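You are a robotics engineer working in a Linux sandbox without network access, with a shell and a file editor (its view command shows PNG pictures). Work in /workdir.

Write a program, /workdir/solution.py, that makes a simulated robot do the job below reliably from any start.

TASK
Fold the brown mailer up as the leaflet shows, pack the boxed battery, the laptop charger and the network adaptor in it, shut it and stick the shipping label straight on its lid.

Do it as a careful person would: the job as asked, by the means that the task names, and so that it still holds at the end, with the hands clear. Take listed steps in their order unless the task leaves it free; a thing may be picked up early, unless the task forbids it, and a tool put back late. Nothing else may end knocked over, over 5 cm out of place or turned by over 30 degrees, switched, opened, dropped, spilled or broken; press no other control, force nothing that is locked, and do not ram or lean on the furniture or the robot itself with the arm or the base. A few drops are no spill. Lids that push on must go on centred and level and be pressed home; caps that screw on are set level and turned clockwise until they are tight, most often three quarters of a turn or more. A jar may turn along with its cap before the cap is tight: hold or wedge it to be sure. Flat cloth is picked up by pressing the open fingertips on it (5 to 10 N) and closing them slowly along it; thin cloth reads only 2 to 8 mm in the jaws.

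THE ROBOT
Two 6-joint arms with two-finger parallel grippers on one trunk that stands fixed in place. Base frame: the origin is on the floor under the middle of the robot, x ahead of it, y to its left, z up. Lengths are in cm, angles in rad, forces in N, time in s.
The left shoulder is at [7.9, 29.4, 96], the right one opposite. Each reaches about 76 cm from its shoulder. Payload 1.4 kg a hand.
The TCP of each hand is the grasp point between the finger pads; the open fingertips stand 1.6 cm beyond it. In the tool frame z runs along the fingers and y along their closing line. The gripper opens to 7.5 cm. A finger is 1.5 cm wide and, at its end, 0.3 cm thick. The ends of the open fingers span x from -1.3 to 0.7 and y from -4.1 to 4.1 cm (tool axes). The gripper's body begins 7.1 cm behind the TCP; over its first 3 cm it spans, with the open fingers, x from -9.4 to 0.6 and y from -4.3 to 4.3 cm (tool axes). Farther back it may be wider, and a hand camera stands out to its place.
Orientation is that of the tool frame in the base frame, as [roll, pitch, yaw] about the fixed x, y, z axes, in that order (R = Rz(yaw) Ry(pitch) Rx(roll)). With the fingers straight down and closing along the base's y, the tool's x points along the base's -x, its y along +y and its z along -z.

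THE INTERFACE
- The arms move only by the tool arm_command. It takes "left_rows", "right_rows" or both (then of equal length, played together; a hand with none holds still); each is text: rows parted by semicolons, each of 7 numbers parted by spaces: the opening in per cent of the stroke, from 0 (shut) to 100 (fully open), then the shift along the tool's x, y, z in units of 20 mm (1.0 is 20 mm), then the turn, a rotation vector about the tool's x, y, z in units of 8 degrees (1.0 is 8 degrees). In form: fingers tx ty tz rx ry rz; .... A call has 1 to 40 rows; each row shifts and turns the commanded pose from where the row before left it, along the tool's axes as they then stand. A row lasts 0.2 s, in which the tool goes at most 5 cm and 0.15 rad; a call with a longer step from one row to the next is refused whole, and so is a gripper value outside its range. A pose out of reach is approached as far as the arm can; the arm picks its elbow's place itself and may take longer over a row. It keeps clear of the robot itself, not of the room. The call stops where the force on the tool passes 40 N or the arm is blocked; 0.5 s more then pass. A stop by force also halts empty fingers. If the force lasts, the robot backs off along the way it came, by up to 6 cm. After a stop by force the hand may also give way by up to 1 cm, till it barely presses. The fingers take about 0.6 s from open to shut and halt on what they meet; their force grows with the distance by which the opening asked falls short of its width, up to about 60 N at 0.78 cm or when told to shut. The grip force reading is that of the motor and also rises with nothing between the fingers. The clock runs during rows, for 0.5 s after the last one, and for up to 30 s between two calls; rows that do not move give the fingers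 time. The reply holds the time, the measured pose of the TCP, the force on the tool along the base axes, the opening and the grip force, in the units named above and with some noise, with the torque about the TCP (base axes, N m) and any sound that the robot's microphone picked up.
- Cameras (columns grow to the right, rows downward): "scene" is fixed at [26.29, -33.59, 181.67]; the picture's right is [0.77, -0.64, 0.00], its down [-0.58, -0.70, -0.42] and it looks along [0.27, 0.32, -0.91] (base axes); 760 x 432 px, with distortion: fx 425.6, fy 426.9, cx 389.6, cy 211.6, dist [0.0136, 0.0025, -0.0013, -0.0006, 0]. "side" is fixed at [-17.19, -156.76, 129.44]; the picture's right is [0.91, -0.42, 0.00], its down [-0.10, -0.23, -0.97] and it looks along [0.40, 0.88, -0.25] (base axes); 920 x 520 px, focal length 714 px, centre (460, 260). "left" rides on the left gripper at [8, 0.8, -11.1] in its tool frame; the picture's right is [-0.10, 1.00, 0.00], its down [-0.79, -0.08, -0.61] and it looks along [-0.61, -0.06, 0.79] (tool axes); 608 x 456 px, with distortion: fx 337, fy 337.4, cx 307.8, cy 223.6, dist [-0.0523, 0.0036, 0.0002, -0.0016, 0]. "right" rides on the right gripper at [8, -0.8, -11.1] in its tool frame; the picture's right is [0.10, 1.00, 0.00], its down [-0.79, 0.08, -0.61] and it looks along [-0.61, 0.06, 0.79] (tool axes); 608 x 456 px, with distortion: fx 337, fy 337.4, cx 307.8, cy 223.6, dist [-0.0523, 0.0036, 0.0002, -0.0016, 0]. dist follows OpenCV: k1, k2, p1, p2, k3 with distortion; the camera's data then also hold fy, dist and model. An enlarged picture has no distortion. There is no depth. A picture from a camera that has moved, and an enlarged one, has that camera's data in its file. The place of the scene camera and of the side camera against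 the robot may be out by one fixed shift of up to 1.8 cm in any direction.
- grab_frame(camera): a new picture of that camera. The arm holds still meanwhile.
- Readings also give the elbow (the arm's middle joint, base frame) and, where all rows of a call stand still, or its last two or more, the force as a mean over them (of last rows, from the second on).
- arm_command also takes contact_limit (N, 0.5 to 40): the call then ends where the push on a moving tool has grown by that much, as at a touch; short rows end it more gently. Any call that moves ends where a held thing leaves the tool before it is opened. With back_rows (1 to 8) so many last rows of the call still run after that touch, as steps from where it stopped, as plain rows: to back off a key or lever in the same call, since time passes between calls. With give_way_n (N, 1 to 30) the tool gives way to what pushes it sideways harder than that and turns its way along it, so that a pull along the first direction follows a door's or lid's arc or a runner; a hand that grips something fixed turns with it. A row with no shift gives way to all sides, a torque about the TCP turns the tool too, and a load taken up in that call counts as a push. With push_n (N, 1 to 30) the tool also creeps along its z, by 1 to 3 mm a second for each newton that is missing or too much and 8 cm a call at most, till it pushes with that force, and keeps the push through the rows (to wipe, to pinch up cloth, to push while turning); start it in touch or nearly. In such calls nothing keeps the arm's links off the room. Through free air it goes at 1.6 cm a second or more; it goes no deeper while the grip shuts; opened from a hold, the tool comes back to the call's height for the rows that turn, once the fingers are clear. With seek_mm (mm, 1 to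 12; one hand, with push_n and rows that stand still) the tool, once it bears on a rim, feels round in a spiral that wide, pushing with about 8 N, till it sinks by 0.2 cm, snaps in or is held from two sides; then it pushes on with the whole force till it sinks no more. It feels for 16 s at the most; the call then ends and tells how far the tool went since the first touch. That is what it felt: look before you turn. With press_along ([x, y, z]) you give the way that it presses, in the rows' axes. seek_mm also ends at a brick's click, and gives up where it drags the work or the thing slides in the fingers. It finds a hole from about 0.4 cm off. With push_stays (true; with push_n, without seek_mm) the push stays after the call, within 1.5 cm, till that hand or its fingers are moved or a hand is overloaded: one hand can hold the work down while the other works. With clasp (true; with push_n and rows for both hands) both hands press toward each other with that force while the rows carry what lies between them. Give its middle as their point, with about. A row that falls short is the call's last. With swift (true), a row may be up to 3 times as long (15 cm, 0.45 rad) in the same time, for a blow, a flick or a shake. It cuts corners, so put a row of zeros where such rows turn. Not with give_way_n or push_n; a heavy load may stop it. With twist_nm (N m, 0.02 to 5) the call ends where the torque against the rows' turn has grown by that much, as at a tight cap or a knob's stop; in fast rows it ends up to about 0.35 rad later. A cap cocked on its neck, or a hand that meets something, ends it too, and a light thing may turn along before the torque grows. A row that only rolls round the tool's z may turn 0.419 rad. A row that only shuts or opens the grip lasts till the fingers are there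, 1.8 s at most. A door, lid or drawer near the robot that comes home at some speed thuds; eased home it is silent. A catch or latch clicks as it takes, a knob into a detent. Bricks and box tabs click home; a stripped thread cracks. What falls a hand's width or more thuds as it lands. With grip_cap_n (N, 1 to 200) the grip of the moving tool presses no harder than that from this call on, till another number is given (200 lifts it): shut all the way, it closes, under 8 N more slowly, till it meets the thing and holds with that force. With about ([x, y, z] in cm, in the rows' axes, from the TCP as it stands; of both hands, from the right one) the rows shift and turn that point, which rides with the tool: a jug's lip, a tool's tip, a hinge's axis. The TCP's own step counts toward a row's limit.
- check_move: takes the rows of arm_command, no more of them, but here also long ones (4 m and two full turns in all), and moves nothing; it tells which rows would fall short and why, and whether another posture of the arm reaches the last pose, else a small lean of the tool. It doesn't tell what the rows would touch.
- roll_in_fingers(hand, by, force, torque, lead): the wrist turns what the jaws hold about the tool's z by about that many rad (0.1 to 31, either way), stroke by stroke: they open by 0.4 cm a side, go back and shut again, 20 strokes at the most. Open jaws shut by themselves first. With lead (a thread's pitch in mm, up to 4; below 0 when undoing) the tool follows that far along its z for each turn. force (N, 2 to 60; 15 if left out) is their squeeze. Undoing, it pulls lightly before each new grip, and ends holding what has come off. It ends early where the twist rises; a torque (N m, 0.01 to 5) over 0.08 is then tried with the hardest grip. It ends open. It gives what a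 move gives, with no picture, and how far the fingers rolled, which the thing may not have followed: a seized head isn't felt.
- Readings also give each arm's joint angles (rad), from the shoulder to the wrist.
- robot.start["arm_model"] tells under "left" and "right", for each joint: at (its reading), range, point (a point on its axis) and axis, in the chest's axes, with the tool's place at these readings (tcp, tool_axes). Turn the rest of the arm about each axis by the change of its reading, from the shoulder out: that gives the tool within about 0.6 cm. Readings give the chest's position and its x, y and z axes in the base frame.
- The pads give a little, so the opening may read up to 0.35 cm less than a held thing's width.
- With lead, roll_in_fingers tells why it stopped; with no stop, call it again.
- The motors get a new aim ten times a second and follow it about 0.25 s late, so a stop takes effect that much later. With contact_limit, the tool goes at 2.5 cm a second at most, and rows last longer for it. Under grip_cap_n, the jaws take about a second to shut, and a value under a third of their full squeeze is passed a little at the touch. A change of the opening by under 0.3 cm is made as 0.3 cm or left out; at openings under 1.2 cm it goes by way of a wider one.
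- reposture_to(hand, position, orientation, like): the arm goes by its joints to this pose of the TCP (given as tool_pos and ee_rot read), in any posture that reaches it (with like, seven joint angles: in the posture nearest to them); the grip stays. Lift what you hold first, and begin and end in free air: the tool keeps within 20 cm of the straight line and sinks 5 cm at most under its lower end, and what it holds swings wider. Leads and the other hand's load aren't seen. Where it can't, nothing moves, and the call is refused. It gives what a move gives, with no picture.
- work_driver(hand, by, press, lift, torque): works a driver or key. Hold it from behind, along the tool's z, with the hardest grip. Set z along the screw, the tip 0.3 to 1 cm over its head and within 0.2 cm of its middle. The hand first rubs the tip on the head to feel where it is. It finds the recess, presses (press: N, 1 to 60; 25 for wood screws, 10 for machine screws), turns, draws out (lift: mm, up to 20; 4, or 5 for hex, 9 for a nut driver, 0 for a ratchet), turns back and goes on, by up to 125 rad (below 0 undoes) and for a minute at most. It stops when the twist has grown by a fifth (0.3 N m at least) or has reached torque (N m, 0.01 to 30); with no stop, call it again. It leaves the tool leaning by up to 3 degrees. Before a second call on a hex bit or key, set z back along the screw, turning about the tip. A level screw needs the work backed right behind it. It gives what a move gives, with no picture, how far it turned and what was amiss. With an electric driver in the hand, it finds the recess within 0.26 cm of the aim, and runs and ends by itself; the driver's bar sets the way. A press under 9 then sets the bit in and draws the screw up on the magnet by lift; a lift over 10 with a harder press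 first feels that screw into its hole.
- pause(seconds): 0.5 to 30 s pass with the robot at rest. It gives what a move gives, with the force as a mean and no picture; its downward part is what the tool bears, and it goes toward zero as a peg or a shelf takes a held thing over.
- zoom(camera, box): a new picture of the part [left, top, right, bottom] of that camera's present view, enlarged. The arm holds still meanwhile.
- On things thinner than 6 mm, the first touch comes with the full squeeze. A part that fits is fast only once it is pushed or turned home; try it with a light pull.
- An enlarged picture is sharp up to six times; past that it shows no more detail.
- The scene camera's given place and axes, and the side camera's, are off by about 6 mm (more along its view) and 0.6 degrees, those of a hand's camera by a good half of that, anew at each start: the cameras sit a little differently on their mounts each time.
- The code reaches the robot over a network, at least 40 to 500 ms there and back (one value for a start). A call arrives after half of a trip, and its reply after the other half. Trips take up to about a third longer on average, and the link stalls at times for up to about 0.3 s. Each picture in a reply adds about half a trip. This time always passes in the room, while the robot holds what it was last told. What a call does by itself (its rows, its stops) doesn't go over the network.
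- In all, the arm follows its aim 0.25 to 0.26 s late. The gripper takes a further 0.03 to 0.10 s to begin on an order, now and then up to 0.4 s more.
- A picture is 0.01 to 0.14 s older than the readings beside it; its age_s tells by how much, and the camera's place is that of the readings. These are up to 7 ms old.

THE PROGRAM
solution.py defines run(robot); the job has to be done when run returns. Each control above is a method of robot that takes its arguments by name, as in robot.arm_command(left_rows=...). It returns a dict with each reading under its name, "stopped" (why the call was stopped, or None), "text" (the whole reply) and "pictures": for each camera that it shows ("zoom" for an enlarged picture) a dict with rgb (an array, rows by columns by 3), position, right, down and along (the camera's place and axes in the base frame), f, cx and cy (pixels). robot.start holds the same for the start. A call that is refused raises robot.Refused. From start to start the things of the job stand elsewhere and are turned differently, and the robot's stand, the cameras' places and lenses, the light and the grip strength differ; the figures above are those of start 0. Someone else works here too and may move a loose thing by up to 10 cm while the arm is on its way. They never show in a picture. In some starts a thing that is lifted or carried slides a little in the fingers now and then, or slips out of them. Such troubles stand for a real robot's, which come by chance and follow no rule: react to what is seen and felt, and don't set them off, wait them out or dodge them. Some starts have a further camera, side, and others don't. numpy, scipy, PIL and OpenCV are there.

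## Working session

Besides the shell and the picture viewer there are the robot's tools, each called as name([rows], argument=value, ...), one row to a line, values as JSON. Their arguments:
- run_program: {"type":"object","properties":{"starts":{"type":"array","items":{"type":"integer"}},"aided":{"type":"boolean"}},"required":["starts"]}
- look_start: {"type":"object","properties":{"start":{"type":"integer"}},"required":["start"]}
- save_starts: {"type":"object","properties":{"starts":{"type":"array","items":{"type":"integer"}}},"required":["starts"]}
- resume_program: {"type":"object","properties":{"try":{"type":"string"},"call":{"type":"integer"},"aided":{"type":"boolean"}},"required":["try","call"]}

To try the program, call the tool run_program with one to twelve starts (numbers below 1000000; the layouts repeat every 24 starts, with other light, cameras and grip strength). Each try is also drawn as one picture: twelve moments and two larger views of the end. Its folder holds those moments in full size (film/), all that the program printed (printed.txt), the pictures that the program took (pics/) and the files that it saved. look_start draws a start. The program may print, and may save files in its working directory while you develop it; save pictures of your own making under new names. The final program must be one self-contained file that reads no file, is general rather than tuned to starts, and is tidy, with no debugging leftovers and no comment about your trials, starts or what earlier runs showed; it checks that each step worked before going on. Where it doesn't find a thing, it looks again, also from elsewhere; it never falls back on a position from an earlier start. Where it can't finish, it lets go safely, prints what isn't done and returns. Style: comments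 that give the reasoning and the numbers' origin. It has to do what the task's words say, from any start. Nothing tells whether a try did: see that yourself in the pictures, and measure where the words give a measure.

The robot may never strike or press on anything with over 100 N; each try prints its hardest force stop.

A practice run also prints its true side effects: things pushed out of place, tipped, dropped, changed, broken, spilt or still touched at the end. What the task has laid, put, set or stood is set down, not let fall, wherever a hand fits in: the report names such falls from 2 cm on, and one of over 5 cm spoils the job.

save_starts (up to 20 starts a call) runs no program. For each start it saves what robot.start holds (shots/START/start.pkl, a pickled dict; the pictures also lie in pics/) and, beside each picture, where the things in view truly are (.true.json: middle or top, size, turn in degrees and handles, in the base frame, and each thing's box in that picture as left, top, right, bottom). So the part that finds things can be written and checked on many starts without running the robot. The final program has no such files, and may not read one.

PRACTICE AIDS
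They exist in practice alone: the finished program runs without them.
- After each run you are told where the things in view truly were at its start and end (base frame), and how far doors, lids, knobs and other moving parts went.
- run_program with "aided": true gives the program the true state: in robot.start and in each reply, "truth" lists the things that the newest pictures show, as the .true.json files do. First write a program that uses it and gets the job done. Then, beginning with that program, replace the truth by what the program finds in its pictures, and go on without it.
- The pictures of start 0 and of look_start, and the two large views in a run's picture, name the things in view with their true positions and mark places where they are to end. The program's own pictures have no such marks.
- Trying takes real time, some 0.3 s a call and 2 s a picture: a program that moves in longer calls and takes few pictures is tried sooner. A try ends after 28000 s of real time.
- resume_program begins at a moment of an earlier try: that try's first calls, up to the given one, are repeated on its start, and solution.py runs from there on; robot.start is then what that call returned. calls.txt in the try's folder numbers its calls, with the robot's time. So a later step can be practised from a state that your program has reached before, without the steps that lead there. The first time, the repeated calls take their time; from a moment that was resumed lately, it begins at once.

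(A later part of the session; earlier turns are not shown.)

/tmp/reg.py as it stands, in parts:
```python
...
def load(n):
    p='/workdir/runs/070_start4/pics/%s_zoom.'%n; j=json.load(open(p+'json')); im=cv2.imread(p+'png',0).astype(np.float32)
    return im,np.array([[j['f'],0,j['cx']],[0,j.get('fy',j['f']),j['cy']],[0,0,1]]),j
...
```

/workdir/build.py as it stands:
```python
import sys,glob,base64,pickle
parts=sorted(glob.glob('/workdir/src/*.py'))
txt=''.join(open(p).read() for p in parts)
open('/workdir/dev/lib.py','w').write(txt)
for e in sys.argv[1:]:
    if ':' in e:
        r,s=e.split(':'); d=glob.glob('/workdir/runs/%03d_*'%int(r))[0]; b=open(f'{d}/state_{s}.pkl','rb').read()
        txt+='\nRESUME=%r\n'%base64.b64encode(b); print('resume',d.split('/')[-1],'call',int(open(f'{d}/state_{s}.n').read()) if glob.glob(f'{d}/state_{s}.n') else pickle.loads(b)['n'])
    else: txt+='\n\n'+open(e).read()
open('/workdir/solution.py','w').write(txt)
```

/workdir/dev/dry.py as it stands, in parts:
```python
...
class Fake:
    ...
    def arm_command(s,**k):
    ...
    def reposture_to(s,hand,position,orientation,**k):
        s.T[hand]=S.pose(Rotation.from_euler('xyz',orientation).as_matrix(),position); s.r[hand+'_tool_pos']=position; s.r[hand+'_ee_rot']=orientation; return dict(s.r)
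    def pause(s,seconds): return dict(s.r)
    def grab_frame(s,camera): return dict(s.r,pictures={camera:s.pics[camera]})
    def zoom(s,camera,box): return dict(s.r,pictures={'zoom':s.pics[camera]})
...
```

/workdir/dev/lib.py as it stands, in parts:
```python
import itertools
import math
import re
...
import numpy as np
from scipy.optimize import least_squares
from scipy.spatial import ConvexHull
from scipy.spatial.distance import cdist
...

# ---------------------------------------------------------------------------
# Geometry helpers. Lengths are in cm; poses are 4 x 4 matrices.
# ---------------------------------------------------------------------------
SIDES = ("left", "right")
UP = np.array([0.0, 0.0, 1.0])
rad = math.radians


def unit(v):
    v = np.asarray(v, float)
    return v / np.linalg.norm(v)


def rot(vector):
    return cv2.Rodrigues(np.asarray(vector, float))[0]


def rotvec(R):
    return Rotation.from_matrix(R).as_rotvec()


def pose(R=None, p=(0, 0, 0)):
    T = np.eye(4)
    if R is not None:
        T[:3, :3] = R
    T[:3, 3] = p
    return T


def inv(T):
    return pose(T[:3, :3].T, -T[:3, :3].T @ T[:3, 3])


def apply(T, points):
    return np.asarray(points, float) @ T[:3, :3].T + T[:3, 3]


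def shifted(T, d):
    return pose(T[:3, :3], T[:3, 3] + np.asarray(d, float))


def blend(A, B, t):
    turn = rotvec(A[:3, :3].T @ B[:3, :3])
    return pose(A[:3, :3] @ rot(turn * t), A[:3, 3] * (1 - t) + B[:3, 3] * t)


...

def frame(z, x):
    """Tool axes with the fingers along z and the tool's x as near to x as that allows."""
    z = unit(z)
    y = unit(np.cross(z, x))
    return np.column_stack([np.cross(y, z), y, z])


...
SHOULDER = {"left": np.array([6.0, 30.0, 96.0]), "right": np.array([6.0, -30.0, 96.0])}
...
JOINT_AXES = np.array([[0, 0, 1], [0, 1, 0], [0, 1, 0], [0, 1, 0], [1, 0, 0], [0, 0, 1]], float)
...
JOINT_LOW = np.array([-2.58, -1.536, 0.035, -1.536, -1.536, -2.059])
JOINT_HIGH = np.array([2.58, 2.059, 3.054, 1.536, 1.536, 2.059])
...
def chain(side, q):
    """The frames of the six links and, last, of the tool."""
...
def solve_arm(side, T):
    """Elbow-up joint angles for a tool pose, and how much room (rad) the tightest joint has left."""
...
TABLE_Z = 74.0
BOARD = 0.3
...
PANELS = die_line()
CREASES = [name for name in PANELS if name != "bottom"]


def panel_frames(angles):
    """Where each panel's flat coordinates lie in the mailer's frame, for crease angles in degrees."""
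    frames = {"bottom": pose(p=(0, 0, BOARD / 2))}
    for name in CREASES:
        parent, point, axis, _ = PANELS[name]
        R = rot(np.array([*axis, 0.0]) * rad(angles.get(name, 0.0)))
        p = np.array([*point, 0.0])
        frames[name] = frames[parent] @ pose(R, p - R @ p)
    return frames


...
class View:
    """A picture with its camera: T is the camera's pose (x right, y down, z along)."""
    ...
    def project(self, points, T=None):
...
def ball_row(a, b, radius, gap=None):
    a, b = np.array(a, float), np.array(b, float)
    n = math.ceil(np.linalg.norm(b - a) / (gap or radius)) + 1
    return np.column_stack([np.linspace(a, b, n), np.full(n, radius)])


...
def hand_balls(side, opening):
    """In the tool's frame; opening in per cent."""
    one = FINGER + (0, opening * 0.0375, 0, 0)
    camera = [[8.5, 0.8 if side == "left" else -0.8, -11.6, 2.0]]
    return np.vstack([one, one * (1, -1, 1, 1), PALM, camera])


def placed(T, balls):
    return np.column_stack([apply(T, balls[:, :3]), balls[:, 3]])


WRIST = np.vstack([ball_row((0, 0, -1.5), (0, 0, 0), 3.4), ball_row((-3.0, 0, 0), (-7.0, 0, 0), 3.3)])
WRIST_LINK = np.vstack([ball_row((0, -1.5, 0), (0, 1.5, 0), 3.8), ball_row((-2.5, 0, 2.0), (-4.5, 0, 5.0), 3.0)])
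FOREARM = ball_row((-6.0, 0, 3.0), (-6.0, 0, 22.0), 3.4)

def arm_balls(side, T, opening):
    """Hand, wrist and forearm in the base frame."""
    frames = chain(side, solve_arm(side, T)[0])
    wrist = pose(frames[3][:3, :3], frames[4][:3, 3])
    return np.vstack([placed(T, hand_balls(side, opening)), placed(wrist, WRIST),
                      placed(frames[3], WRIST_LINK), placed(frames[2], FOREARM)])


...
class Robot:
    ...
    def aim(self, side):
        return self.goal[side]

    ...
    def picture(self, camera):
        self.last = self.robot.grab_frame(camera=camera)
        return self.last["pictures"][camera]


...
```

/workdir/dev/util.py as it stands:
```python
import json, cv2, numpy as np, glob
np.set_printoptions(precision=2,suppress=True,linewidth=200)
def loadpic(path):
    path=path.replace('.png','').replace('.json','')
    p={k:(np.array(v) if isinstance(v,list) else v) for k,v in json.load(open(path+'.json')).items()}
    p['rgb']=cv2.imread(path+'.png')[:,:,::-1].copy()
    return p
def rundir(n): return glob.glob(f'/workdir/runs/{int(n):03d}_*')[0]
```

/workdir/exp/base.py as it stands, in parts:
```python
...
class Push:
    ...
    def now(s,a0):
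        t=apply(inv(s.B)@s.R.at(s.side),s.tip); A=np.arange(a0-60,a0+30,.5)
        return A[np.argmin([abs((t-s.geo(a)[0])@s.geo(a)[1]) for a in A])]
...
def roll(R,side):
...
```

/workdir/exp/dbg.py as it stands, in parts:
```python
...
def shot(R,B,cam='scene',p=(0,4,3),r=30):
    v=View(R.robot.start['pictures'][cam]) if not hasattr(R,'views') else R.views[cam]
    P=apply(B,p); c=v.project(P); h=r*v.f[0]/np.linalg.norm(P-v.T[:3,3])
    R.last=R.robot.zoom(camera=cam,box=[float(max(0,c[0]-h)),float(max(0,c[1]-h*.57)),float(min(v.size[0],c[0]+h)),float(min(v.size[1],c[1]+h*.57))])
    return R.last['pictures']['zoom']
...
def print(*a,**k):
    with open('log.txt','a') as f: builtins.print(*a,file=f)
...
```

View /workdir/pics/sheet.png

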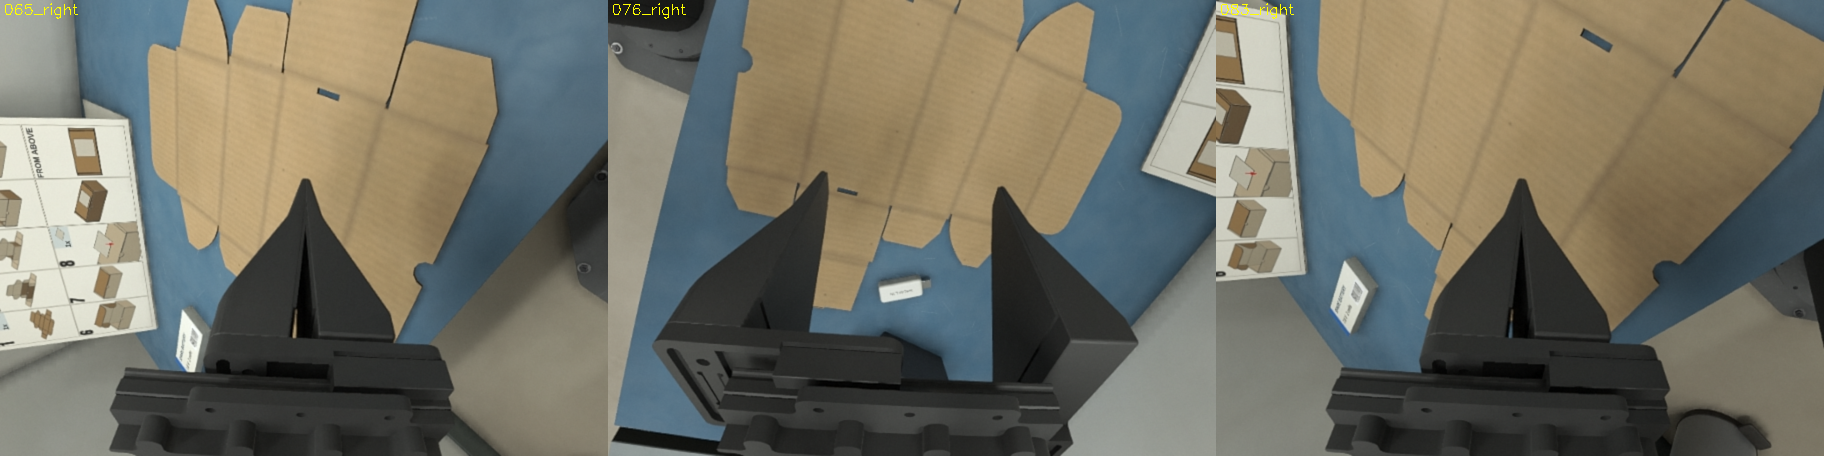

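```bash
cd /workdir; cat > /tmp/col.py <<'E'
from util import *; from lib import *
def T_(k):
    T={}
    for c in ('scene','side','left','right'):
        for t in json.load(open(f'/workdir/shots/{k}/pics/000_{c}.true.json'))['things']: T.setdefault(t['name'],t)
    return T
for k in range(24):
    v=View(loadpic(f'shots/{k}/pics/000_scene.png')); T=T_(k); s=''
    def col(n,pts):
        t=T[n]; P=apply(pose(rot(UP*rad(t['yaw'])),t['centre']),pts); uv=np.clip(v.project(P).round().astype(int),0,v.size-1); return np.median(v.rgb[uv[:,1],uv[:,0]],0)
    g=lambda a,b,z,y=0: [(x,y+yy,z) for x in np.linspace(-a,a,5) for yy in np.linspace(-b,b,5)]
    f=v.rgb.reshape(-1,3).astype(float); w=(f[:,0]-f[:,2])/(f[:,0]+f[:,2]+20); tb=np.median(f[w<-.15],0)
    for c in (col('brown mailer',g(8,14,0,8)),tb,col('boxed battery',g(5,2,.9)),col('laptop charger',g(3,1.2,1.1)),col('shipping label',g(3.3,3.3,0))):
        s+=' | %3d %3d %3d %5.2f'%(*c,(c[0]-c[2])/(c[0]+c[2]+20))
    print('%2d'%k,s)
for k in range(0,24,2):
  s=''
  for cam in ('left','right','side'):
    f=loadpic(f'shots/{k}/pics/000_{cam}.png')['rgb'].reshape(-1,3).astype(float); w=(f[:,0]-f[:,2])/(f[:,0]+f[:,2]+20)
    for m in (w<-.15,w>.2):
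        c=np.median(f[m],0) if m.sum()>200 else np.zeros(3); s+=' | %3d %3d %3d %5.2f'%(*c,(c[0]-c[2])/(c[0]+c[2]+20))
  print(k,s)
E
dev/py /tmp/col.py
```

```text
 0  | 194 169 123  0.21 |  90 121 138 -0.19 | 222 225 212  0.02 |  45  45  42  0.03 | 238 241 235  0.01
 1  | 169 149 109  0.20 |  83 114 132 -0.21 | 105 110 107 -0.01 | 123 125 123  0.00 | 251 253 249  0.00
 2  | 237 211 168  0.16 | 112 151 181 -0.22 | 254 255 255 -0.00 |  80  86  88 -0.04 | 252 251 252  0.00
 3  | 204 167 122  0.24 |  94 120 135 -0.16 | 236 235 222  0.03 |  97  92  87  0.05 | 243 237 233  0.02
 4  | 198 173 128  0.20 |  89 120 140 -0.20 | 237 241 226  0.02 |  63  65  64 -0.01 | 244 251 245 -0.00
 5  | 144 132 100  0.17 |  65  94 114 -0.25 | 183 196 188 -0.01 |  55  63  64 -0.06 | 171 184 187 -0.04
 6  | 173 164 130  0.13 |  77 114 142 -0.27 | 220 238 240 -0.04 |  64  72  76 -0.07 | 165 181 187 -0.06
 7  | 195 164 118  0.23 |  92 121 136 -0.18 | 251 245 230  0.04 |  75  74  71  0.02 | 236 230 219  0.04
 8  | 205 172 121  0.24 |  87 111 124 -0.16 | 254 249 225  0.06 | 134 128 120  0.05 | 247 243 237  0.02
 9  | 226 196 149  0.19 | 105 140 160 -0.19 | 226 227 223  0.01 |  64  73  75 -0.07 | 254 253 252  0.00
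10  | 168 138  98  0.24 |  78 100 113 -0.17 | 214 206 187  0.06 |  71  67  65  0.04 | 224 222 210  0.03
11  | 143 115  82  0.25 |  73  94 107 -0.17 | 199 192 175  0.06 |  56  55  52  0.03 | 240 232 220  0.04
12  | 162 136 104  0.20 |  79 105 126 -0.21 | 210 209 203  0.02 |  58  59  62 -0.03 | 238 226 223  0.03
13  | 176 141  97  0.27 |  77  98 110 -0.16 | 204 196 173  0.08 |  54  54  53  0.01 | 182 171 161  0.06
14  | 178 153 119  0.19 |  78 105 124 -0.21 | 195 197 190  0.01 | 244 242 238  0.01 | 241 230 225  0.03
15  | 183 147 117  0.21 |  90 112 130 -0.17 | 230 214 203  0.06 |  74  68  68  0.04 | 229 215 206  0.05
16  | 180 152 113  0.21 |  86 111 130 -0.19 | 232 229 216  0.03 |  69  68  68  0.01 | 249 251 246  0.01
17  | 181 155 114  0.21 |  86 112 130 -0.19 | 225 225 217  0.02 |  63  64  64 -0.01 | 242 241 237  0.01
18  | 164 146 115  0.16 |  75 104 129 -0.24 | 225 232 234 -0.02 |  63  67  71 -0.05 | 237 242 245 -0.02
19  | 163 133 101  0.22 |  75  94 115 -0.19 | 210 202 197  0.03 |  57  59  61 -0.03 | 235 222 221  0.03
20  | 137 119  91  0.19 |  70  92 111 -0.20 | 168 169 164  0.01 |  57  58  60 -0.02 | 184 179 181  0.01
21  | 171 141 101  0.24 |  86 110 127 -0.18 | 235 228 208  0.06 |  54  53  51  0.02 | 170 172 171 -0.00
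22  | 203 169 126  0.22 | 105 134 154 -0.18 | 201 198 187  0.03 |  89  88  86  0.02 | 255 255 254  0.00
23  | 196 161 121  0.22 |  95 121 142 -0.18 | 250 242 229  0.04 | 199 190 184  0.04 | 252 247 239  0.03
0  |  96 126 145 -0.19 | 213 182 133  0.22 |  87 113 127 -0.17 | 188 157 113  0.23 |  97 127 146 -0.19 | 207 178 129  0.22
2  | 111 142 160 -0.17 | 245 205 153  0.22 | 114 145 167 -0.18 | 236 198 151  0.21 |  96 132 155 -0.22 | 140 118  87  0.21
4  |  91 116 132 -0.17 | 203 165 120  0.24 |  93 124 145 -0.20 | 198 172 127  0.21 |  87 123 146 -0.23 | 147 124  86  0.24
6  |  89 123 147 -0.23 |   0   0   0  0.00 |  93 131 158 -0.24 | 113  95  43  0.39 |  95 127 147 -0.20 | 206 176 130  0.21
8  |  82 106 116 -0.16 | 179 147 100  0.26 |  87 112 126 -0.17 | 189 157 112  0.24 |  77 104 121 -0.20 | 161 138 100  0.22
10  |  82 108 124 -0.19 | 164 139 100  0.23 |  77 100 112 -0.17 | 160 132  91  0.25 |  79 105 121 -0.19 | 169 143 103  0.23
12  |  62  79  94 -0.18 | 152 125  92  0.23 |  85 114 138 -0.22 | 172 147 110  0.21 |  75 104 128 -0.24 | 118  98  71  0.22
14  |  85 117 141 -0.23 | 137 114  81  0.24 |  81 109 129 -0.21 | 153 131  97  0.21 |  89 124 152 -0.24 | 148 123  89  0.23
16  |  68  88 103 -0.18 | 142 115  83  0.24 |  71  94 114 -0.21 | 131 109  82  0.21 |  85 107 124 -0.17 | 175 143 104  0.24
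18  |  74 107 136 -0.27 |   0   0   0  0.00 |  76 104 124 -0.22 | 141 121  89  0.21 |  81 113 140 -0.24 | 138 116  84  0.22
20  |  93 126 148 -0.21 | 184 161 118  0.20 |  81 110 133 -0.22 | 142 122  91  0.20 |  93 124 150 -0.22 | 181 155 116  0.21
22  | 101 128 150 -0.18 | 189 156 115  0.23 | 112 142 160 -0.16 | 206 167 119  0.25 | 122 156 182 -0.19 | 217 181 136  0.22
```

```bash
cd /workdir; for r in 030 035 040 045 050 054 063 065 066; do echo $r $(ls runs/${r}_*/pics | grep -v json | grep -v ^000 | tr '\n' ' '); done; python3 - <<'E'
import cv2,glob,numpy as np
fs=[]
for r in ('054','063','065','066'):
    fs+=sorted(glob.glob(f'/workdir/runs/{r}_*/pics/*zoom.png'))[-1:]
ims=[cv2.resize(cv2.imread(f),(760,432)) for f in fs]; print(fs,[cv2.imread(f).shape for f in fs])
cv2.imwrite('/workdir/pics/sheet.png',np.vstack([np.hstack(ims[:2]),np.hstack(ims[2:4])]))
E
cat runs/054*/pics/160_zoom.json 2>/dev/null | head -c 600
```

```text
030 069_zoom.png
035 155_zoom.png
040 155_zoom.png
045 106_zoom.png
050 200_zoom.png
054 203_zoom.png
063 205_zoom.png 220_scene.png 231_scene.png 235_scene.png 236_scene.png 247_scene.png 251_scene.png 252_scene.png 261_scene.png 265_scene.png 266_zoom.png
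065 269_zoom.png 324_zoom.png 341_zoom.png
066 325_zoom.png 344_zoom.png
['/workdir/runs/054_start4/pics/203_zoom.png', '/workdir/runs/063_start4/pics/266_zoom.png', '/workdir/runs/065_start4/pics/341_zoom.png', '/workdir/runs/066_start4/pics/344_zoom.png'] [(434, 760, 3), (434, 760, 3), (434, 760, 3), (434, 760, 3)]
```

View /workdir/pics/sheet.png

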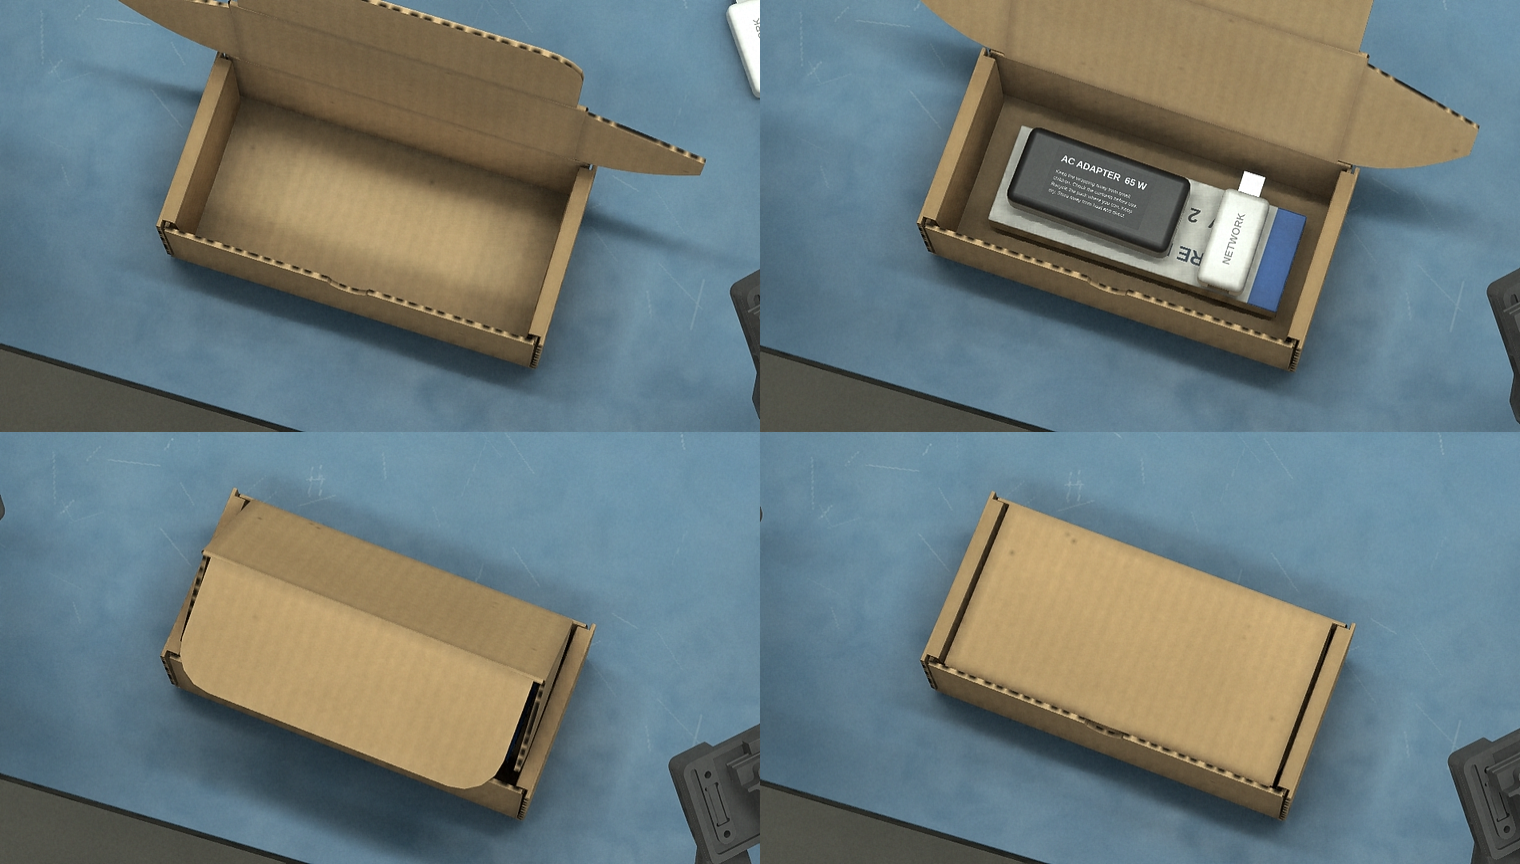

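```bash
cd /workdir; mkdir -p old; cp -r src old/src; cp -r exp old/exp; cp dev/lib.py old/lib.py; cat runs/054*/pics/203_zoom.json | tr -d ' \n' | head -c 500; echo; cat shots/4/pics/000_scene.json | tr -d ' \n' | head -c 500; echo; rm src/35_plan.py src/30_motion.py src/25_body.py
python3 - <<'E'
s=open('/workdir/src/10_geom.py').read()
s=s.replace("import itertools\n","import heapq\nimport itertools\n")
s=s.replace('''rad = math.radians

''','''rad = math.radians


class Trouble(Exception):
    """A step could not be done, or did not work."""

''',1)
s=s.replace('''def inv(T):''','''def flat_pose(x, y, yaw, z=0.0):
    return pose(rot(UP * yaw), (x, y, z))


def yaw_of(T):
    return math.atan2(T[1, 0], T[0, 0])


def inv(T):''')
s=s.replace('''def blend(A, B, t):''','''def about(point, turn):
    """The motion that turns everything about a point, by a rotation vector."""
    R = rot(turn)
    return pose(R, point - R @ point)


def blend(A, B, t):''')
s=s.replace('''def frame(z, x):''','''def between(t, knots, rows):
    """Rows of numbers, given at some knots, interpolated at t."""
    return np.array([np.interp(t, knots, column) for column in np.transpose(rows)])


def frame(z, x):''')
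s=s.replace('''

# ---------------------------------------------------------------------------
# Arm kinematics''','''

def cheapest_route(nodes, weights, passable):
    """A* from the first node to the second through any of the others; legs are only checked when they matter."""
    cost = cdist(np.multiply(nodes, weights), np.multiply(nodes, weights))
    heap, reached = [(0.0, 0.0, [0])], set()
    while heap:
        _, spent, route = heapq.heappop(heap)
        i = route[-1]
        if i in reached or (i and not passable(nodes[route[-2]], nodes[i])):
            continue
        if i == 1:
            return [nodes[j] for j in route]
        reached.add(i)
        for j in set(range(len(nodes))) - reached:
            heapq.heappush(heap, (spent + cost[i, j] + cost[j, 1], spent + cost[i, j] + 1, route + [j]))
    return None


def adjust(residuals, x, prior, sigma, scale, rounds=3):
    """Robust Gauss-Newton fit with Gaussian priors; gives the values and their standard deviations."""
    for _ in range(rounds):
        r = residuals(x)
        J = np.column_stack([(residuals(x + d) - r) * 1e3 for d in np.diag(sigma) * 1e-3])
        # Neighbours along an edge share their errors, so each point counts as being three times as noisy.
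        w = 1 / (1 + (r / scale) ** 2) / (3 * scale) ** 2
        A = J.T @ (J * w[:, None]) + np.eye(len(x))
        x = x - sigma * np.linalg.solve(A, J.T @ (w * r) + (x - prior) / sigma)
    return x, sigma * np.sqrt(np.diag(np.linalg.inv(A)))


class Slab:
    """A convex outline in its own x-y plane, as thick above that plane as below it.
    Everything on the table is modelled as parts: pairs of a slab and its pose."""

    def __init__(self, outline, thickness):
        hull = ConvexHull(outline)
        self.outline, half = hull.points[hull.vertices], thickness / 2
        sides = np.resize(np.insert(hull.equations, 2, 0, axis=1), (12, 4))
        self.planes = np.vstack([sides, [[0, 0, 1, -half], [0, 0, -1, -half]]])
        self.corners = np.array([(*p, z) for z in (-half, half) for p in self.outline])
        rim, along = [], []
        for a, b in zip(self.outline, np.roll(self.outline, -1, 0)):
            n = math.ceil(np.linalg.norm(b - a) / 0.7)
            rim += [(*(a + (b - a) * (i + 0.5) / n), 0) for i in range(n)]
            along += [(*unit(b - a), 0)] * n
        self.rim, self.along = np.array(rim), np.array(along)
        self.rims = np.vstack([self.rim - UP * half, self.rim + UP * half])


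def block(length, width, height):
    return Slab(np.array([(-1, -1), (1, -1), (1, 1), (-1, 1)]) * (length / 2, width / 2), height)


def planes_of(parts):
    return np.array([slab.planes @ inv(T) for slab, T in parts], np.float32)


def gaps(balls, planes):
    """How far each ball (x, y, z, radius) stays from the nearest of some parts."""
    heights = planes[..., :3] @ balls[:, :3].T.astype(np.float32) + planes[..., 3:]
    beside, above = np.maximum(heights[:, :12].max(1), 0), np.maximum(heights[:, 12:].max(1), 0)
    return np.hypot(beside, above).min(0) - balls[:, 3]


def first_hit(origin, rays, planes):
    """At which multiple of its length each ray first meets a part."""
    rate = planes[..., :3] @ rays.T.astype(np.float32) + np.float32(1e-9)
    t = -(planes[..., :3] @ np.float32(origin) + planes[..., 3])[..., None] / rate
    enter, leave = np.where(rate < 0, t, 0).max(1), np.where(rate > 0, t, np.inf).min(1)
    return np.where(enter < leave, enter, np.inf).min(0)


# ---------------------------------------------------------------------------
# Arm kinematics''')
s=s.replace('SIDES = ("left", "right")','SIDES = ("left", "right")\nOTHER = {"left": "right", "right": "left"}')
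s=s.replace("from scipy.optimize import least_squares\n","")
open('/workdir/src/10_geom.py','w').write(s)
s=open('/workdir/src/20_mailer.py').read()
s=s[:s.index('\n\n# ---------------------------------------------------------------------------\n# Pictures')]
s=s.replace('''CREASES = [name for name in PANELS if name != "bottom"]
''','''CREASES = [name for name in PANELS if name != "bottom"]
SLABS = {name: Slab(panel[3], BOARD) for name, panel in PANELS.items()}
''')
s=s.replace('''        R = rot(np.array([*axis, 0.0]) * rad(angles.get(name, 0.0)))
        p = np.array([*point, 0.0])
        frames[name] = frames[parent] @ pose(R, p - R @ p)
    return frames
''','''        frames[name] = frames[parent] @ about(np.array([*point, 0.0]), np.array([*axis, 0.0]) * rad(angles.get(name, 0)))
    return frames


def mailer_parts(B, angles):
    return [(SLABS[name], B @ T) for name, T in panel_frames(angles).items()]


# ---------------------------------------------------------------------------
# The other things; each has its frame under its middle
# ---------------------------------------------------------------------------
ITEM_SIZES = {"battery": (16.4, 5.6, 1.7), "charger": (9.2, 4.4, 2.3), "adaptor": (6.6, 2.6, 1.6)}
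ITEM_SLABS = {name: block(*size) for name, size in ITEM_SIZES.items()}
# The label's frame lies in its middle; it juts out from the feeder toward -Y, as far as the peel edge.
LABEL = block(7.6, 7.6, 0.04)
FEEDER = block(12.0, 11.8, 7.5)
LABEL_Z = TABLE_Z + 7.5


def item_parts(name, T):
    return [(ITEM_SLABS[name], T @ pose(p=UP * ITEM_SIZES[name][2] / 2))]


def feeder_parts(L):
    return [(FEEDER, L @ pose(p=(0, 4.5, -3.75))), (LABEL, L)]
''')
open('/workdir/src/20_mailer.py','w').write(s)
s=open('/workdir/old/src/25_body.py').read()
s=s[:s.index('def arm_balls')]
s+='''UPPER_ARM = ball_row((0, 0, 0), (0, 0, 26.4), 5.5)


def arm_balls(side, q, hand):
    """Hand (given in the tool's frame), wrist and forearm in the base frame."""
    frames = chain(side, q)
    wrist = pose(frames[3][:3, :3], frames[4][:3, 3])
    return np.vstack([placed(frames[6], hand), placed(wrist, WRIST),
                      placed(frames[3], WRIST_LINK), placed(frames[2], FOREARM)])


def gap_between(a, b):
    return (cdist(a[:, :3], b[:, :3]) - a[:, 3:] - b[:, 3]).min()


def gap_to_trunk(balls):
    """The slab that carries the arms and the arms' feet, as large as check_move takes them."""
    x, y, z, r = balls.T
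    slab = np.hypot(np.maximum(x - 16, 0), np.maximum(np.maximum(z - 86, 78 - z), 0))
    foot = np.hypot(np.maximum(np.hypot(x - 6, abs(y) - 30) - 13, 0), np.maximum(np.maximum(z - 94, 80 - z), 0))
    return (np.minimum(slab, foot) - r).min()
'''
open('/workdir/src/25_body.py','w').write(s)
E
cat > src/28_vision.py <<'E'


# ---------------------------------------------------------------------------
# Pictures
# ---------------------------------------------------------------------------
TABLE_COLOUR = np.array([86, 112, 130], np.float32)


class View:
    """An undistorted picture with its camera's pose T (x right, y down, z along).
    Its maps are +1 where a pixel surely shows that stuff, -1 where it surely doesn't, and 0 where it can't tell."""

    def __init__(self, picture):
        u, _, vt = np.linalg.svd(np.column_stack([picture["right"], picture["down"], picture["along"]]))
        self.T = pose(u @ vt, picture["position"])
        self.f = np.array([picture["f"], picture.get("fy", picture["f"])], float)
        self.c = np.array([picture["cx"], picture["cy"]], float) - 0.5
        rgb = np.asarray(picture["rgb"], np.float32)
        self.size = np.array(rgb.shape[1::-1])
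        K = np.array([[self.f[0], 0, self.c[0]], [0, self.f[1], self.c[1]], [0, 0, 1]])
        dist = np.array(picture.get("dist", np.zeros(5)), float)
        maps = cv2.initUndistortRectifyMap(K, dist, None, K, rgb.shape[1::-1], cv2.CV_32FC1)
        rgb = cv2.GaussianBlur(cv2.remap(rgb, *maps, cv2.INTER_LINEAR, borderMode=cv2.BORDER_REPLICATE), (0, 0), 0.7)
        # The blue table top is the grey card that takes out each camera's brightness and colour cast.
        blue = rgb[..., 2] > 1.25 * rgb[..., 0] + 5
        if blue.mean() > 0.02:
            rgb *= TABLE_COLOUR / np.median(rgb[blue], 0)
        self.bright = rgb.mean(-1)
        # Warmth is +0.2 on cardboard, -0.2 on the table, -0.45 on the battery's blue end and 0 on white and black.
        warm = (rgb[..., 0] - rgb[..., 2]) / (rgb[..., 0] + rgb[..., 2] + 20)
        grey = 1 - abs(warm - 0.01) / 0.1
        white = np.minimum(grey, (self.bright - 110) / 30)
        stuff = {"card": warm / 0.18, "table": 1.4 - abs(warm + 0.2) / 0.08, "white": white,
                 "battery": np.maximum(white, (-0.33 - warm) / 0.08), "dark": np.minimum(grey, (125 - self.bright) / 30)}
        self.maps = {name: np.clip(m, -1, 1) for name, m in stuff.items()}
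        self.clear = np.ones_like(warm)

    def project(self, points, T=None):
        P = apply(inv(self.T if T is None else T), points)
        return P[..., :2] / np.maximum(P[..., 2:], 0.5) * self.f + self.c

    def rays(self, pixels):
        n = (pixels - self.c) / self.f
        return np.column_stack([n, np.ones(len(n))]) @ self.T[:3, :3].T

    def scale(self, point):
        """Pixels to a centimetre at that point."""
        return self.f[0] / max(apply(inv(self.T), point)[2], 5.0)

    def hide(self, balls):
        for (*centre, radius), depth in zip(balls, apply(inv(self.T), balls[:, :3])[:, 2]):
            if depth > radius + 2:
                u, v = np.clip(self.project(centre), -4000, 4000)
                cv2.circle(self.clear, (round(u), round(v)), math.ceil(radius * self.f[0] / depth), 0, -1)

    def read(self, image, pixels):
        """An image's values at some pixels; 0 outside of the picture and where the robot is in the way."""
        pixels = np.float32(np.atleast_2d(pixels[..., 0])), np.float32(np.atleast_2d(pixels[..., 1]))
        return cv2.remap(image, *pixels, cv2.INTER_LINEAR) * cv2.remap(self.clear, *pixels, cv2.INTER_NEAREST)

    def plan(self, stuff, z, centre, half, fineness):
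        """A map laid on the level z, seen from above: rows run along x and columns along y."""
        steps = np.arange(-round(half * fineness), round(half * fineness) + 1) / fineness
        grid = np.stack(np.broadcast_arrays(centre[0] + steps[:, None], centre[1] + steps, z), -1)
        return self.read(self.maps[stuff], self.project(grid))

    def outline(self, parts):
        """Points where the parts stand out against their background: each one's part, its place on that part,
        its pixel and the outward direction there."""
        index = np.concatenate([np.full(len(slab.rims), i) for i, (slab, _) in enumerate(parts)])
        local = np.vstack([slab.rims for slab, _ in parts])
        pixels = self.project(np.vstack([apply(T, slab.rims) for slab, T in parts]))
        along = self.project(np.vstack([apply(T, slab.rims + 0.05 * np.tile(slab.along, (2, 1))) for slab, T in parts]))
        middles = self.project(np.array([apply(T, slab.corners.mean(0)) for slab, T in parts]))
        out = (along - pixels)[:, ::-1] * (1, -1)
        out *= (np.sign((out * (pixels - middles[index])).sum(1)) / (np.linalg.norm(out, axis=1) + 1e-9))[:, None]
        keep = np.flatnonzero(self.read(self.clear, pixels)[0] > 0.9)
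        for beyond in (0.3, 4):
            keep = keep[np.isinf(first_hit(self.T[:3, 3], self.rays(pixels[keep] + out[keep] * beyond), planes_of(parts)))]
        return index[keep], local[keep], pixels[keep], out[keep]

    def sightings(self, parts, stuff, reach):
        """The outline, with each pixel moved to the nearest place (within reach, cm) where the stuff truly ends."""
        index, local, pixels, out = self.outline(parts)
        if not len(index):
            return index, local, pixels, out
        n = math.ceil(reach * self.scale(parts[0][1][:3, 3])) + 5
        steps = np.arange(-n, n + 1)
        lines = self.read(self.maps[stuff], pixels[:, None] + out[:, None] * steps[:, None])
        windows = np.lib.stride_tricks.sliding_window_view(lines, 10, axis=1)
        ends = ((windows[..., 4] > 0) & (windows[..., 5] <= 0)
                & (windows[..., :5].max(-1) > 0.5) & (windows[..., 5:].min(-1) < -0.5))
        offsets = steps[4:-5] + windows[..., 4] / np.maximum(windows[..., 4] - windows[..., 5], 1e-6)
        offset = np.take_along_axis(offsets, np.where(ends, abs(offsets), 1e9).argmin(1)[:, None], 1)
        keep = ends.any(1)
        return index[keep], local[keep], (pixels + out * offset)[keep], out[keep]

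    def misfit(self, sightings, parts, T=None):
        """By how many centimetres the parts miss the sightings."""
        index, local, pixels, out = sightings
        frames = np.array([F for _, F in parts])[index]
        points = np.einsum("nij,nj->ni", frames[:, :3, :3], local) + frames[:, :3, 3]
        return ((self.project(points, T) - pixels) * out).sum(1) / self.scale(parts[0][1][:3, 3])

    def agreement(self, parts, stuff, within=0.2):
        """How many points of the parts' outline the picture confirms, and which share of those in view that is."""
        good = (abs(self.misfit(self.sightings(parts, stuff, within), parts)) < within).sum()
        return good, good / max(len(self.outline(parts)[0]), 1)


def fit_outline(views, model, stuff, x, sigma, reaches, prior=None):
    """Fit the numbers x that place the parts model(x), looking ever more closely for their outline."""
    x, sigma = np.array(x, float), np.array(sigma, float)
    prior = x if prior is None else prior
    for reach in reaches:
        seen = [view.sightings(model(x), stuff, reach) for view in views]

        def residuals(y):
            parts = model(y)
            return np.concatenate([view.misfit(s, parts) for view, s in zip(views, seen)])

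        x, spread = adjust(residuals, x, prior, sigma, reach / 5)
    return x, spread


def search(view, patterns, z, centre, half, yaws, fineness):
    """The level pose, within a square, at which patterns fit best, and how well (up to 1).
    A pattern is a stuff with the outlines that it fills; a border 1 cm wide round them has to be free of it."""
    r = math.ceil((max(np.linalg.norm(o, axis=1).max() for _, outlines in patterns for o in outlines) + 1.5) * fineness)
    plans = [view.plan(stuff, z, centre, half + r / fineness, fineness) for stuff, _ in patterns]
    disc = cv2.getStructuringElement(cv2.MORPH_ELLIPSE, (2 * math.ceil(fineness) + 1,) * 2)
    best = (-np.inf, None)
    for yaw in yaws:
        score = 0
        for plan, (_, outlines) in zip(plans, patterns):
            inside = np.zeros((2 * r + 1, 2 * r + 1), np.float32)
            for outline in outlines:
                corners = outline @ rot(UP * yaw)[:2, :2].T * fineness + r
                cv2.fillConvexPoly(inside, np.int32(corners[:, ::-1] * 16), 1, shift=4)
            border = cv2.dilate(inside, disc) - inside
            score = score + cv2.matchTemplate(plan, inside / inside.sum() - border / border.sum(), cv2.TM_CCORR)
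        _, top, _, (j, i) = cv2.minMaxLoc(score / 2 / len(patterns))
        if top > best[0]:
            x, y = np.asarray(centre[:2]) + (np.array([i, j]) - (len(score) - 1) / 2) / fineness
            best = (top, (x, y, yaw))
    return np.array(best[1]), best[0]
E
cat > src/30_motion.py <<'E'


# ---------------------------------------------------------------------------
# Moving the arms. Their joints are springs, so a push is made by commanding
# each joint past its place by the torque wanted over its stiffness.
# ---------------------------------------------------------------------------
STIFFNESS = np.array([80.0, 80.0, 80.0, 10.0, 10.0, 10.0])  # N m/rad, from the tool's give against the table
TIP = np.array([0.0, 0.0, 1.6])
STROKE = 0.075  # cm of opening for one per cent
NO_PUSH = np.zeros(6)
LEVERS = np.array([45.0, 45.0, 35.0, 22.0, 18.0, 12.0])  # about how many cm the hand goes for a radian of each joint


def jacobian(side, q):
    """Metres that the fingertips move, and hundredths of a radian that they turn, for a radian of each joint."""
    frames = chain(side, q)
    tip = apply(frames[-1], TIP)
    axes = np.array([F[:3, :3] @ axis for F, axis in zip(frames, JOINT_AXES)])
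    return np.hstack([np.cross(axes, [tip - F[:3, 3] for F in frames[:6]]), axes]).T / 100


def wrench(T, force, point):
    """A force at a point of the tool, as a force at the fingertips and a moment (N cm)."""
    return np.concatenate([force, np.cross(T[:3, :3] @ (point - TIP), force)])


class Calibration:
    """How an arm truly stands: zero errors of its joints, a small tilt and shift of its foot,
    and the seat of its camera. The spreads follow the errors that the robot's description names."""
    SPREAD = np.array([rad(2)] * 6 + [rad(0.7)] * 2 + [0.7] * 3 + [rad(0.25)] * 3 + [0.2] * 3)

    def __init__(self, side, x=np.zeros(17)):
        self.side, self.x, self.offsets = side, x, x[:6]
        self.foot = shifted(about(SHOULDER[side], [x[6], x[7], 0]), x[8:11])
        self.seat = pose(rot(x[11:14]), x[14:17])

    def true_pose(self, reading):
        return self.foot @ chain(self.side, solve_arm(self.side, reading)[0] + self.offsets)[-1]

    def camera_pose(self, reading, given):
        return self.true_pose(reading) @ inv(reading) @ given @ self.seat

    def command(self, T, push):
        q = solve_arm(self.side, inv(self.foot) @ T)[0] - self.offsets
        if push.any():
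            q = q + jacobian(self.side, q).T @ push / STIFFNESS
        return chain(self.side, np.clip(q, JOINT_LOW + 0.02, JOINT_HIGH - 0.02))[-1]


class Halted(Trouble):
    """The robot ended a move early."""


class Arms:
    """A waypoint is a true tool pose, or a tuple of that, a push (N; None for none) and perhaps an opening (%)."""

    def __init__(self, robot):
        self.robot, self.reply, self.clicked = robot, robot.start, False
        self.cal = {s: Calibration(s) for s in SIDES}
        self.cmd = {s: self.reading(s) for s in SIDES}
        self.aim = dict(self.cmd)
        self.push = {s: NO_PUSH for s in SIDES}
        self.opening = {s: min(self.width(s) / STROKE, 100) for s in SIDES}

    def reading(self, side):
        R = Rotation.from_euler("xyz", self.reply[side + "_ee_rot"]).as_matrix()
        return pose(R, self.reply[side + "_tool_pos"])

    def at(self, side):
        return self.cal[side].true_pose(self.reading(side))

    def lag(self, side, tip=TIP):
        """From where a point of the tool is to where it should be."""
        return apply(self.aim[side], tip) - apply(self.at(side), tip)

    def width(self, side):
        return self.reply[side + "_gripper_width"]

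    def calibrate(self, side, cal):
        self.cal[side] = cal
        self.aim[side] = cal.true_pose(self.cmd[side])

    def note(self, reply):
        self.reply = reply
        self.clicked |= bool(re.search("heard.*click", reply["text"]))

    def wait(self, seconds):
        self.note(self.robot.pause(seconds=seconds))

    def relax(self, side):
        """Rows are steps from the last command, which is unknown after a stop; this names an absolute pose again."""
        T = self.reading(side)
        try:
            self.note(self.robot.reposture_to(hand=side, position=T[:3, 3].tolist(),
                                              orientation=Rotation.from_matrix(T[:3, :3]).as_euler("xyz").tolist()))
        except self.robot.Refused:
            pass
        self.cmd[side], self.aim[side], self.push[side] = T, self.cal[side].true_pose(T), NO_PUSH

    def steps(self, side, waypoints, speed, opening=None):
        """Waypoints cut up into (pose, push, opening) for each row of 0.2 s."""
        out, A, F = [], self.aim[side], self.push[side]
        g = self.opening[side] if opening is None else opening
        for waypoint in waypoints:
            B, G, h = (*waypoint, g)[:3] if isinstance(waypoint, tuple) else (waypoint, None, g)
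            G = NO_PUSH if G is None else np.concatenate([G, np.zeros(6 - len(G))])
            n = math.ceil(max(np.linalg.norm(B[:3, 3] - A[:3, 3]) / (speed * 0.2), np.linalg.norm((G - F)[:3]) / 2.5,
                              np.linalg.norm(rotvec(A[:3, :3].T @ B[:3, :3])) / min(0.13, 0.03 + speed * 0.01),
                              abs(h - g) / 12, 1) - 1e-6)
            out += [(blend(A, B, t), F + (G - F) * t, g + (h - g) * t) for t in np.arange(1, n + 1) / n]
            A, F, g = B, G, h
        return out

    def send(self, todo, options):
        """One call with as many of the steps as fit; gives the number of the step that each row belongs to."""
        rows, owners = {s: [] for s in todo[0]}, []
        for k, step in enumerate(todo):
            goals = {s: self.cal[s].command(T, push) for s, (T, push, _) in step.items()}
            # The interface takes 40 rows of up to 5 cm and 0.15 rad.
            n = math.ceil(max(max(np.linalg.norm(D[:3, 3]) / 4.5, np.linalg.norm(rotvec(D[:3, :3])) / 0.14, 1)
                              for D in (inv(self.cmd[s]) @ goal for s, goal in goals.items())))
            if owners and len(owners) + n > 40:
                break
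            for s, goal in goals.items():
                for left in range(n, 0, -1):
                    D = inv(self.cmd[s]) @ blend(self.cmd[s], goal, 1 / left)
                    row = [np.clip(step[s][2], 0, 100), *(D[:3, 3] / 2.0), *(rotvec(D[:3, :3]) / rad(8))]
                    rows[s].append(" ".join("%.5f" % v for v in row))
                    self.cmd[s] = self.cmd[s] @ D
                self.cmd[s] = goal
                self.aim[s], self.push[s], self.opening[s] = step[s]
            owners += [k] * n
        self.note(self.robot.arm_command(**{s + "_rows": ";".join(r) for s, r in rows.items()}, **options))
        return owners

    def play(self, plans, carrying=False, **options):
        todo = [{s: plan[min(k, len(plan) - 1)] for s, plan in plans.items()}
                for k in range(max(map(len, plans.values())))]
        while todo:
            owners = self.send(todo, options)
            stopped = self.reply["stopped"] or ("a row fell short" if "short" in self.reply["text"] else None)
            if not stopped:
                todo = todo[owners[-1] + 1:]
            elif "left the tool" in stopped and not carrying:
                # The robot takes a panel that springs off a finger for a lost load. Both arms then stand
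                # where they stopped, so the idle one has to take up its push again.
                row = re.search(r"row (\d+)", stopped)
                done = owners[min(int(row.group(1)), len(owners)) - 1 if row else -1]
                idle = {s: (self.aim[s], self.push[s], self.opening[s]) for s in SIDES}
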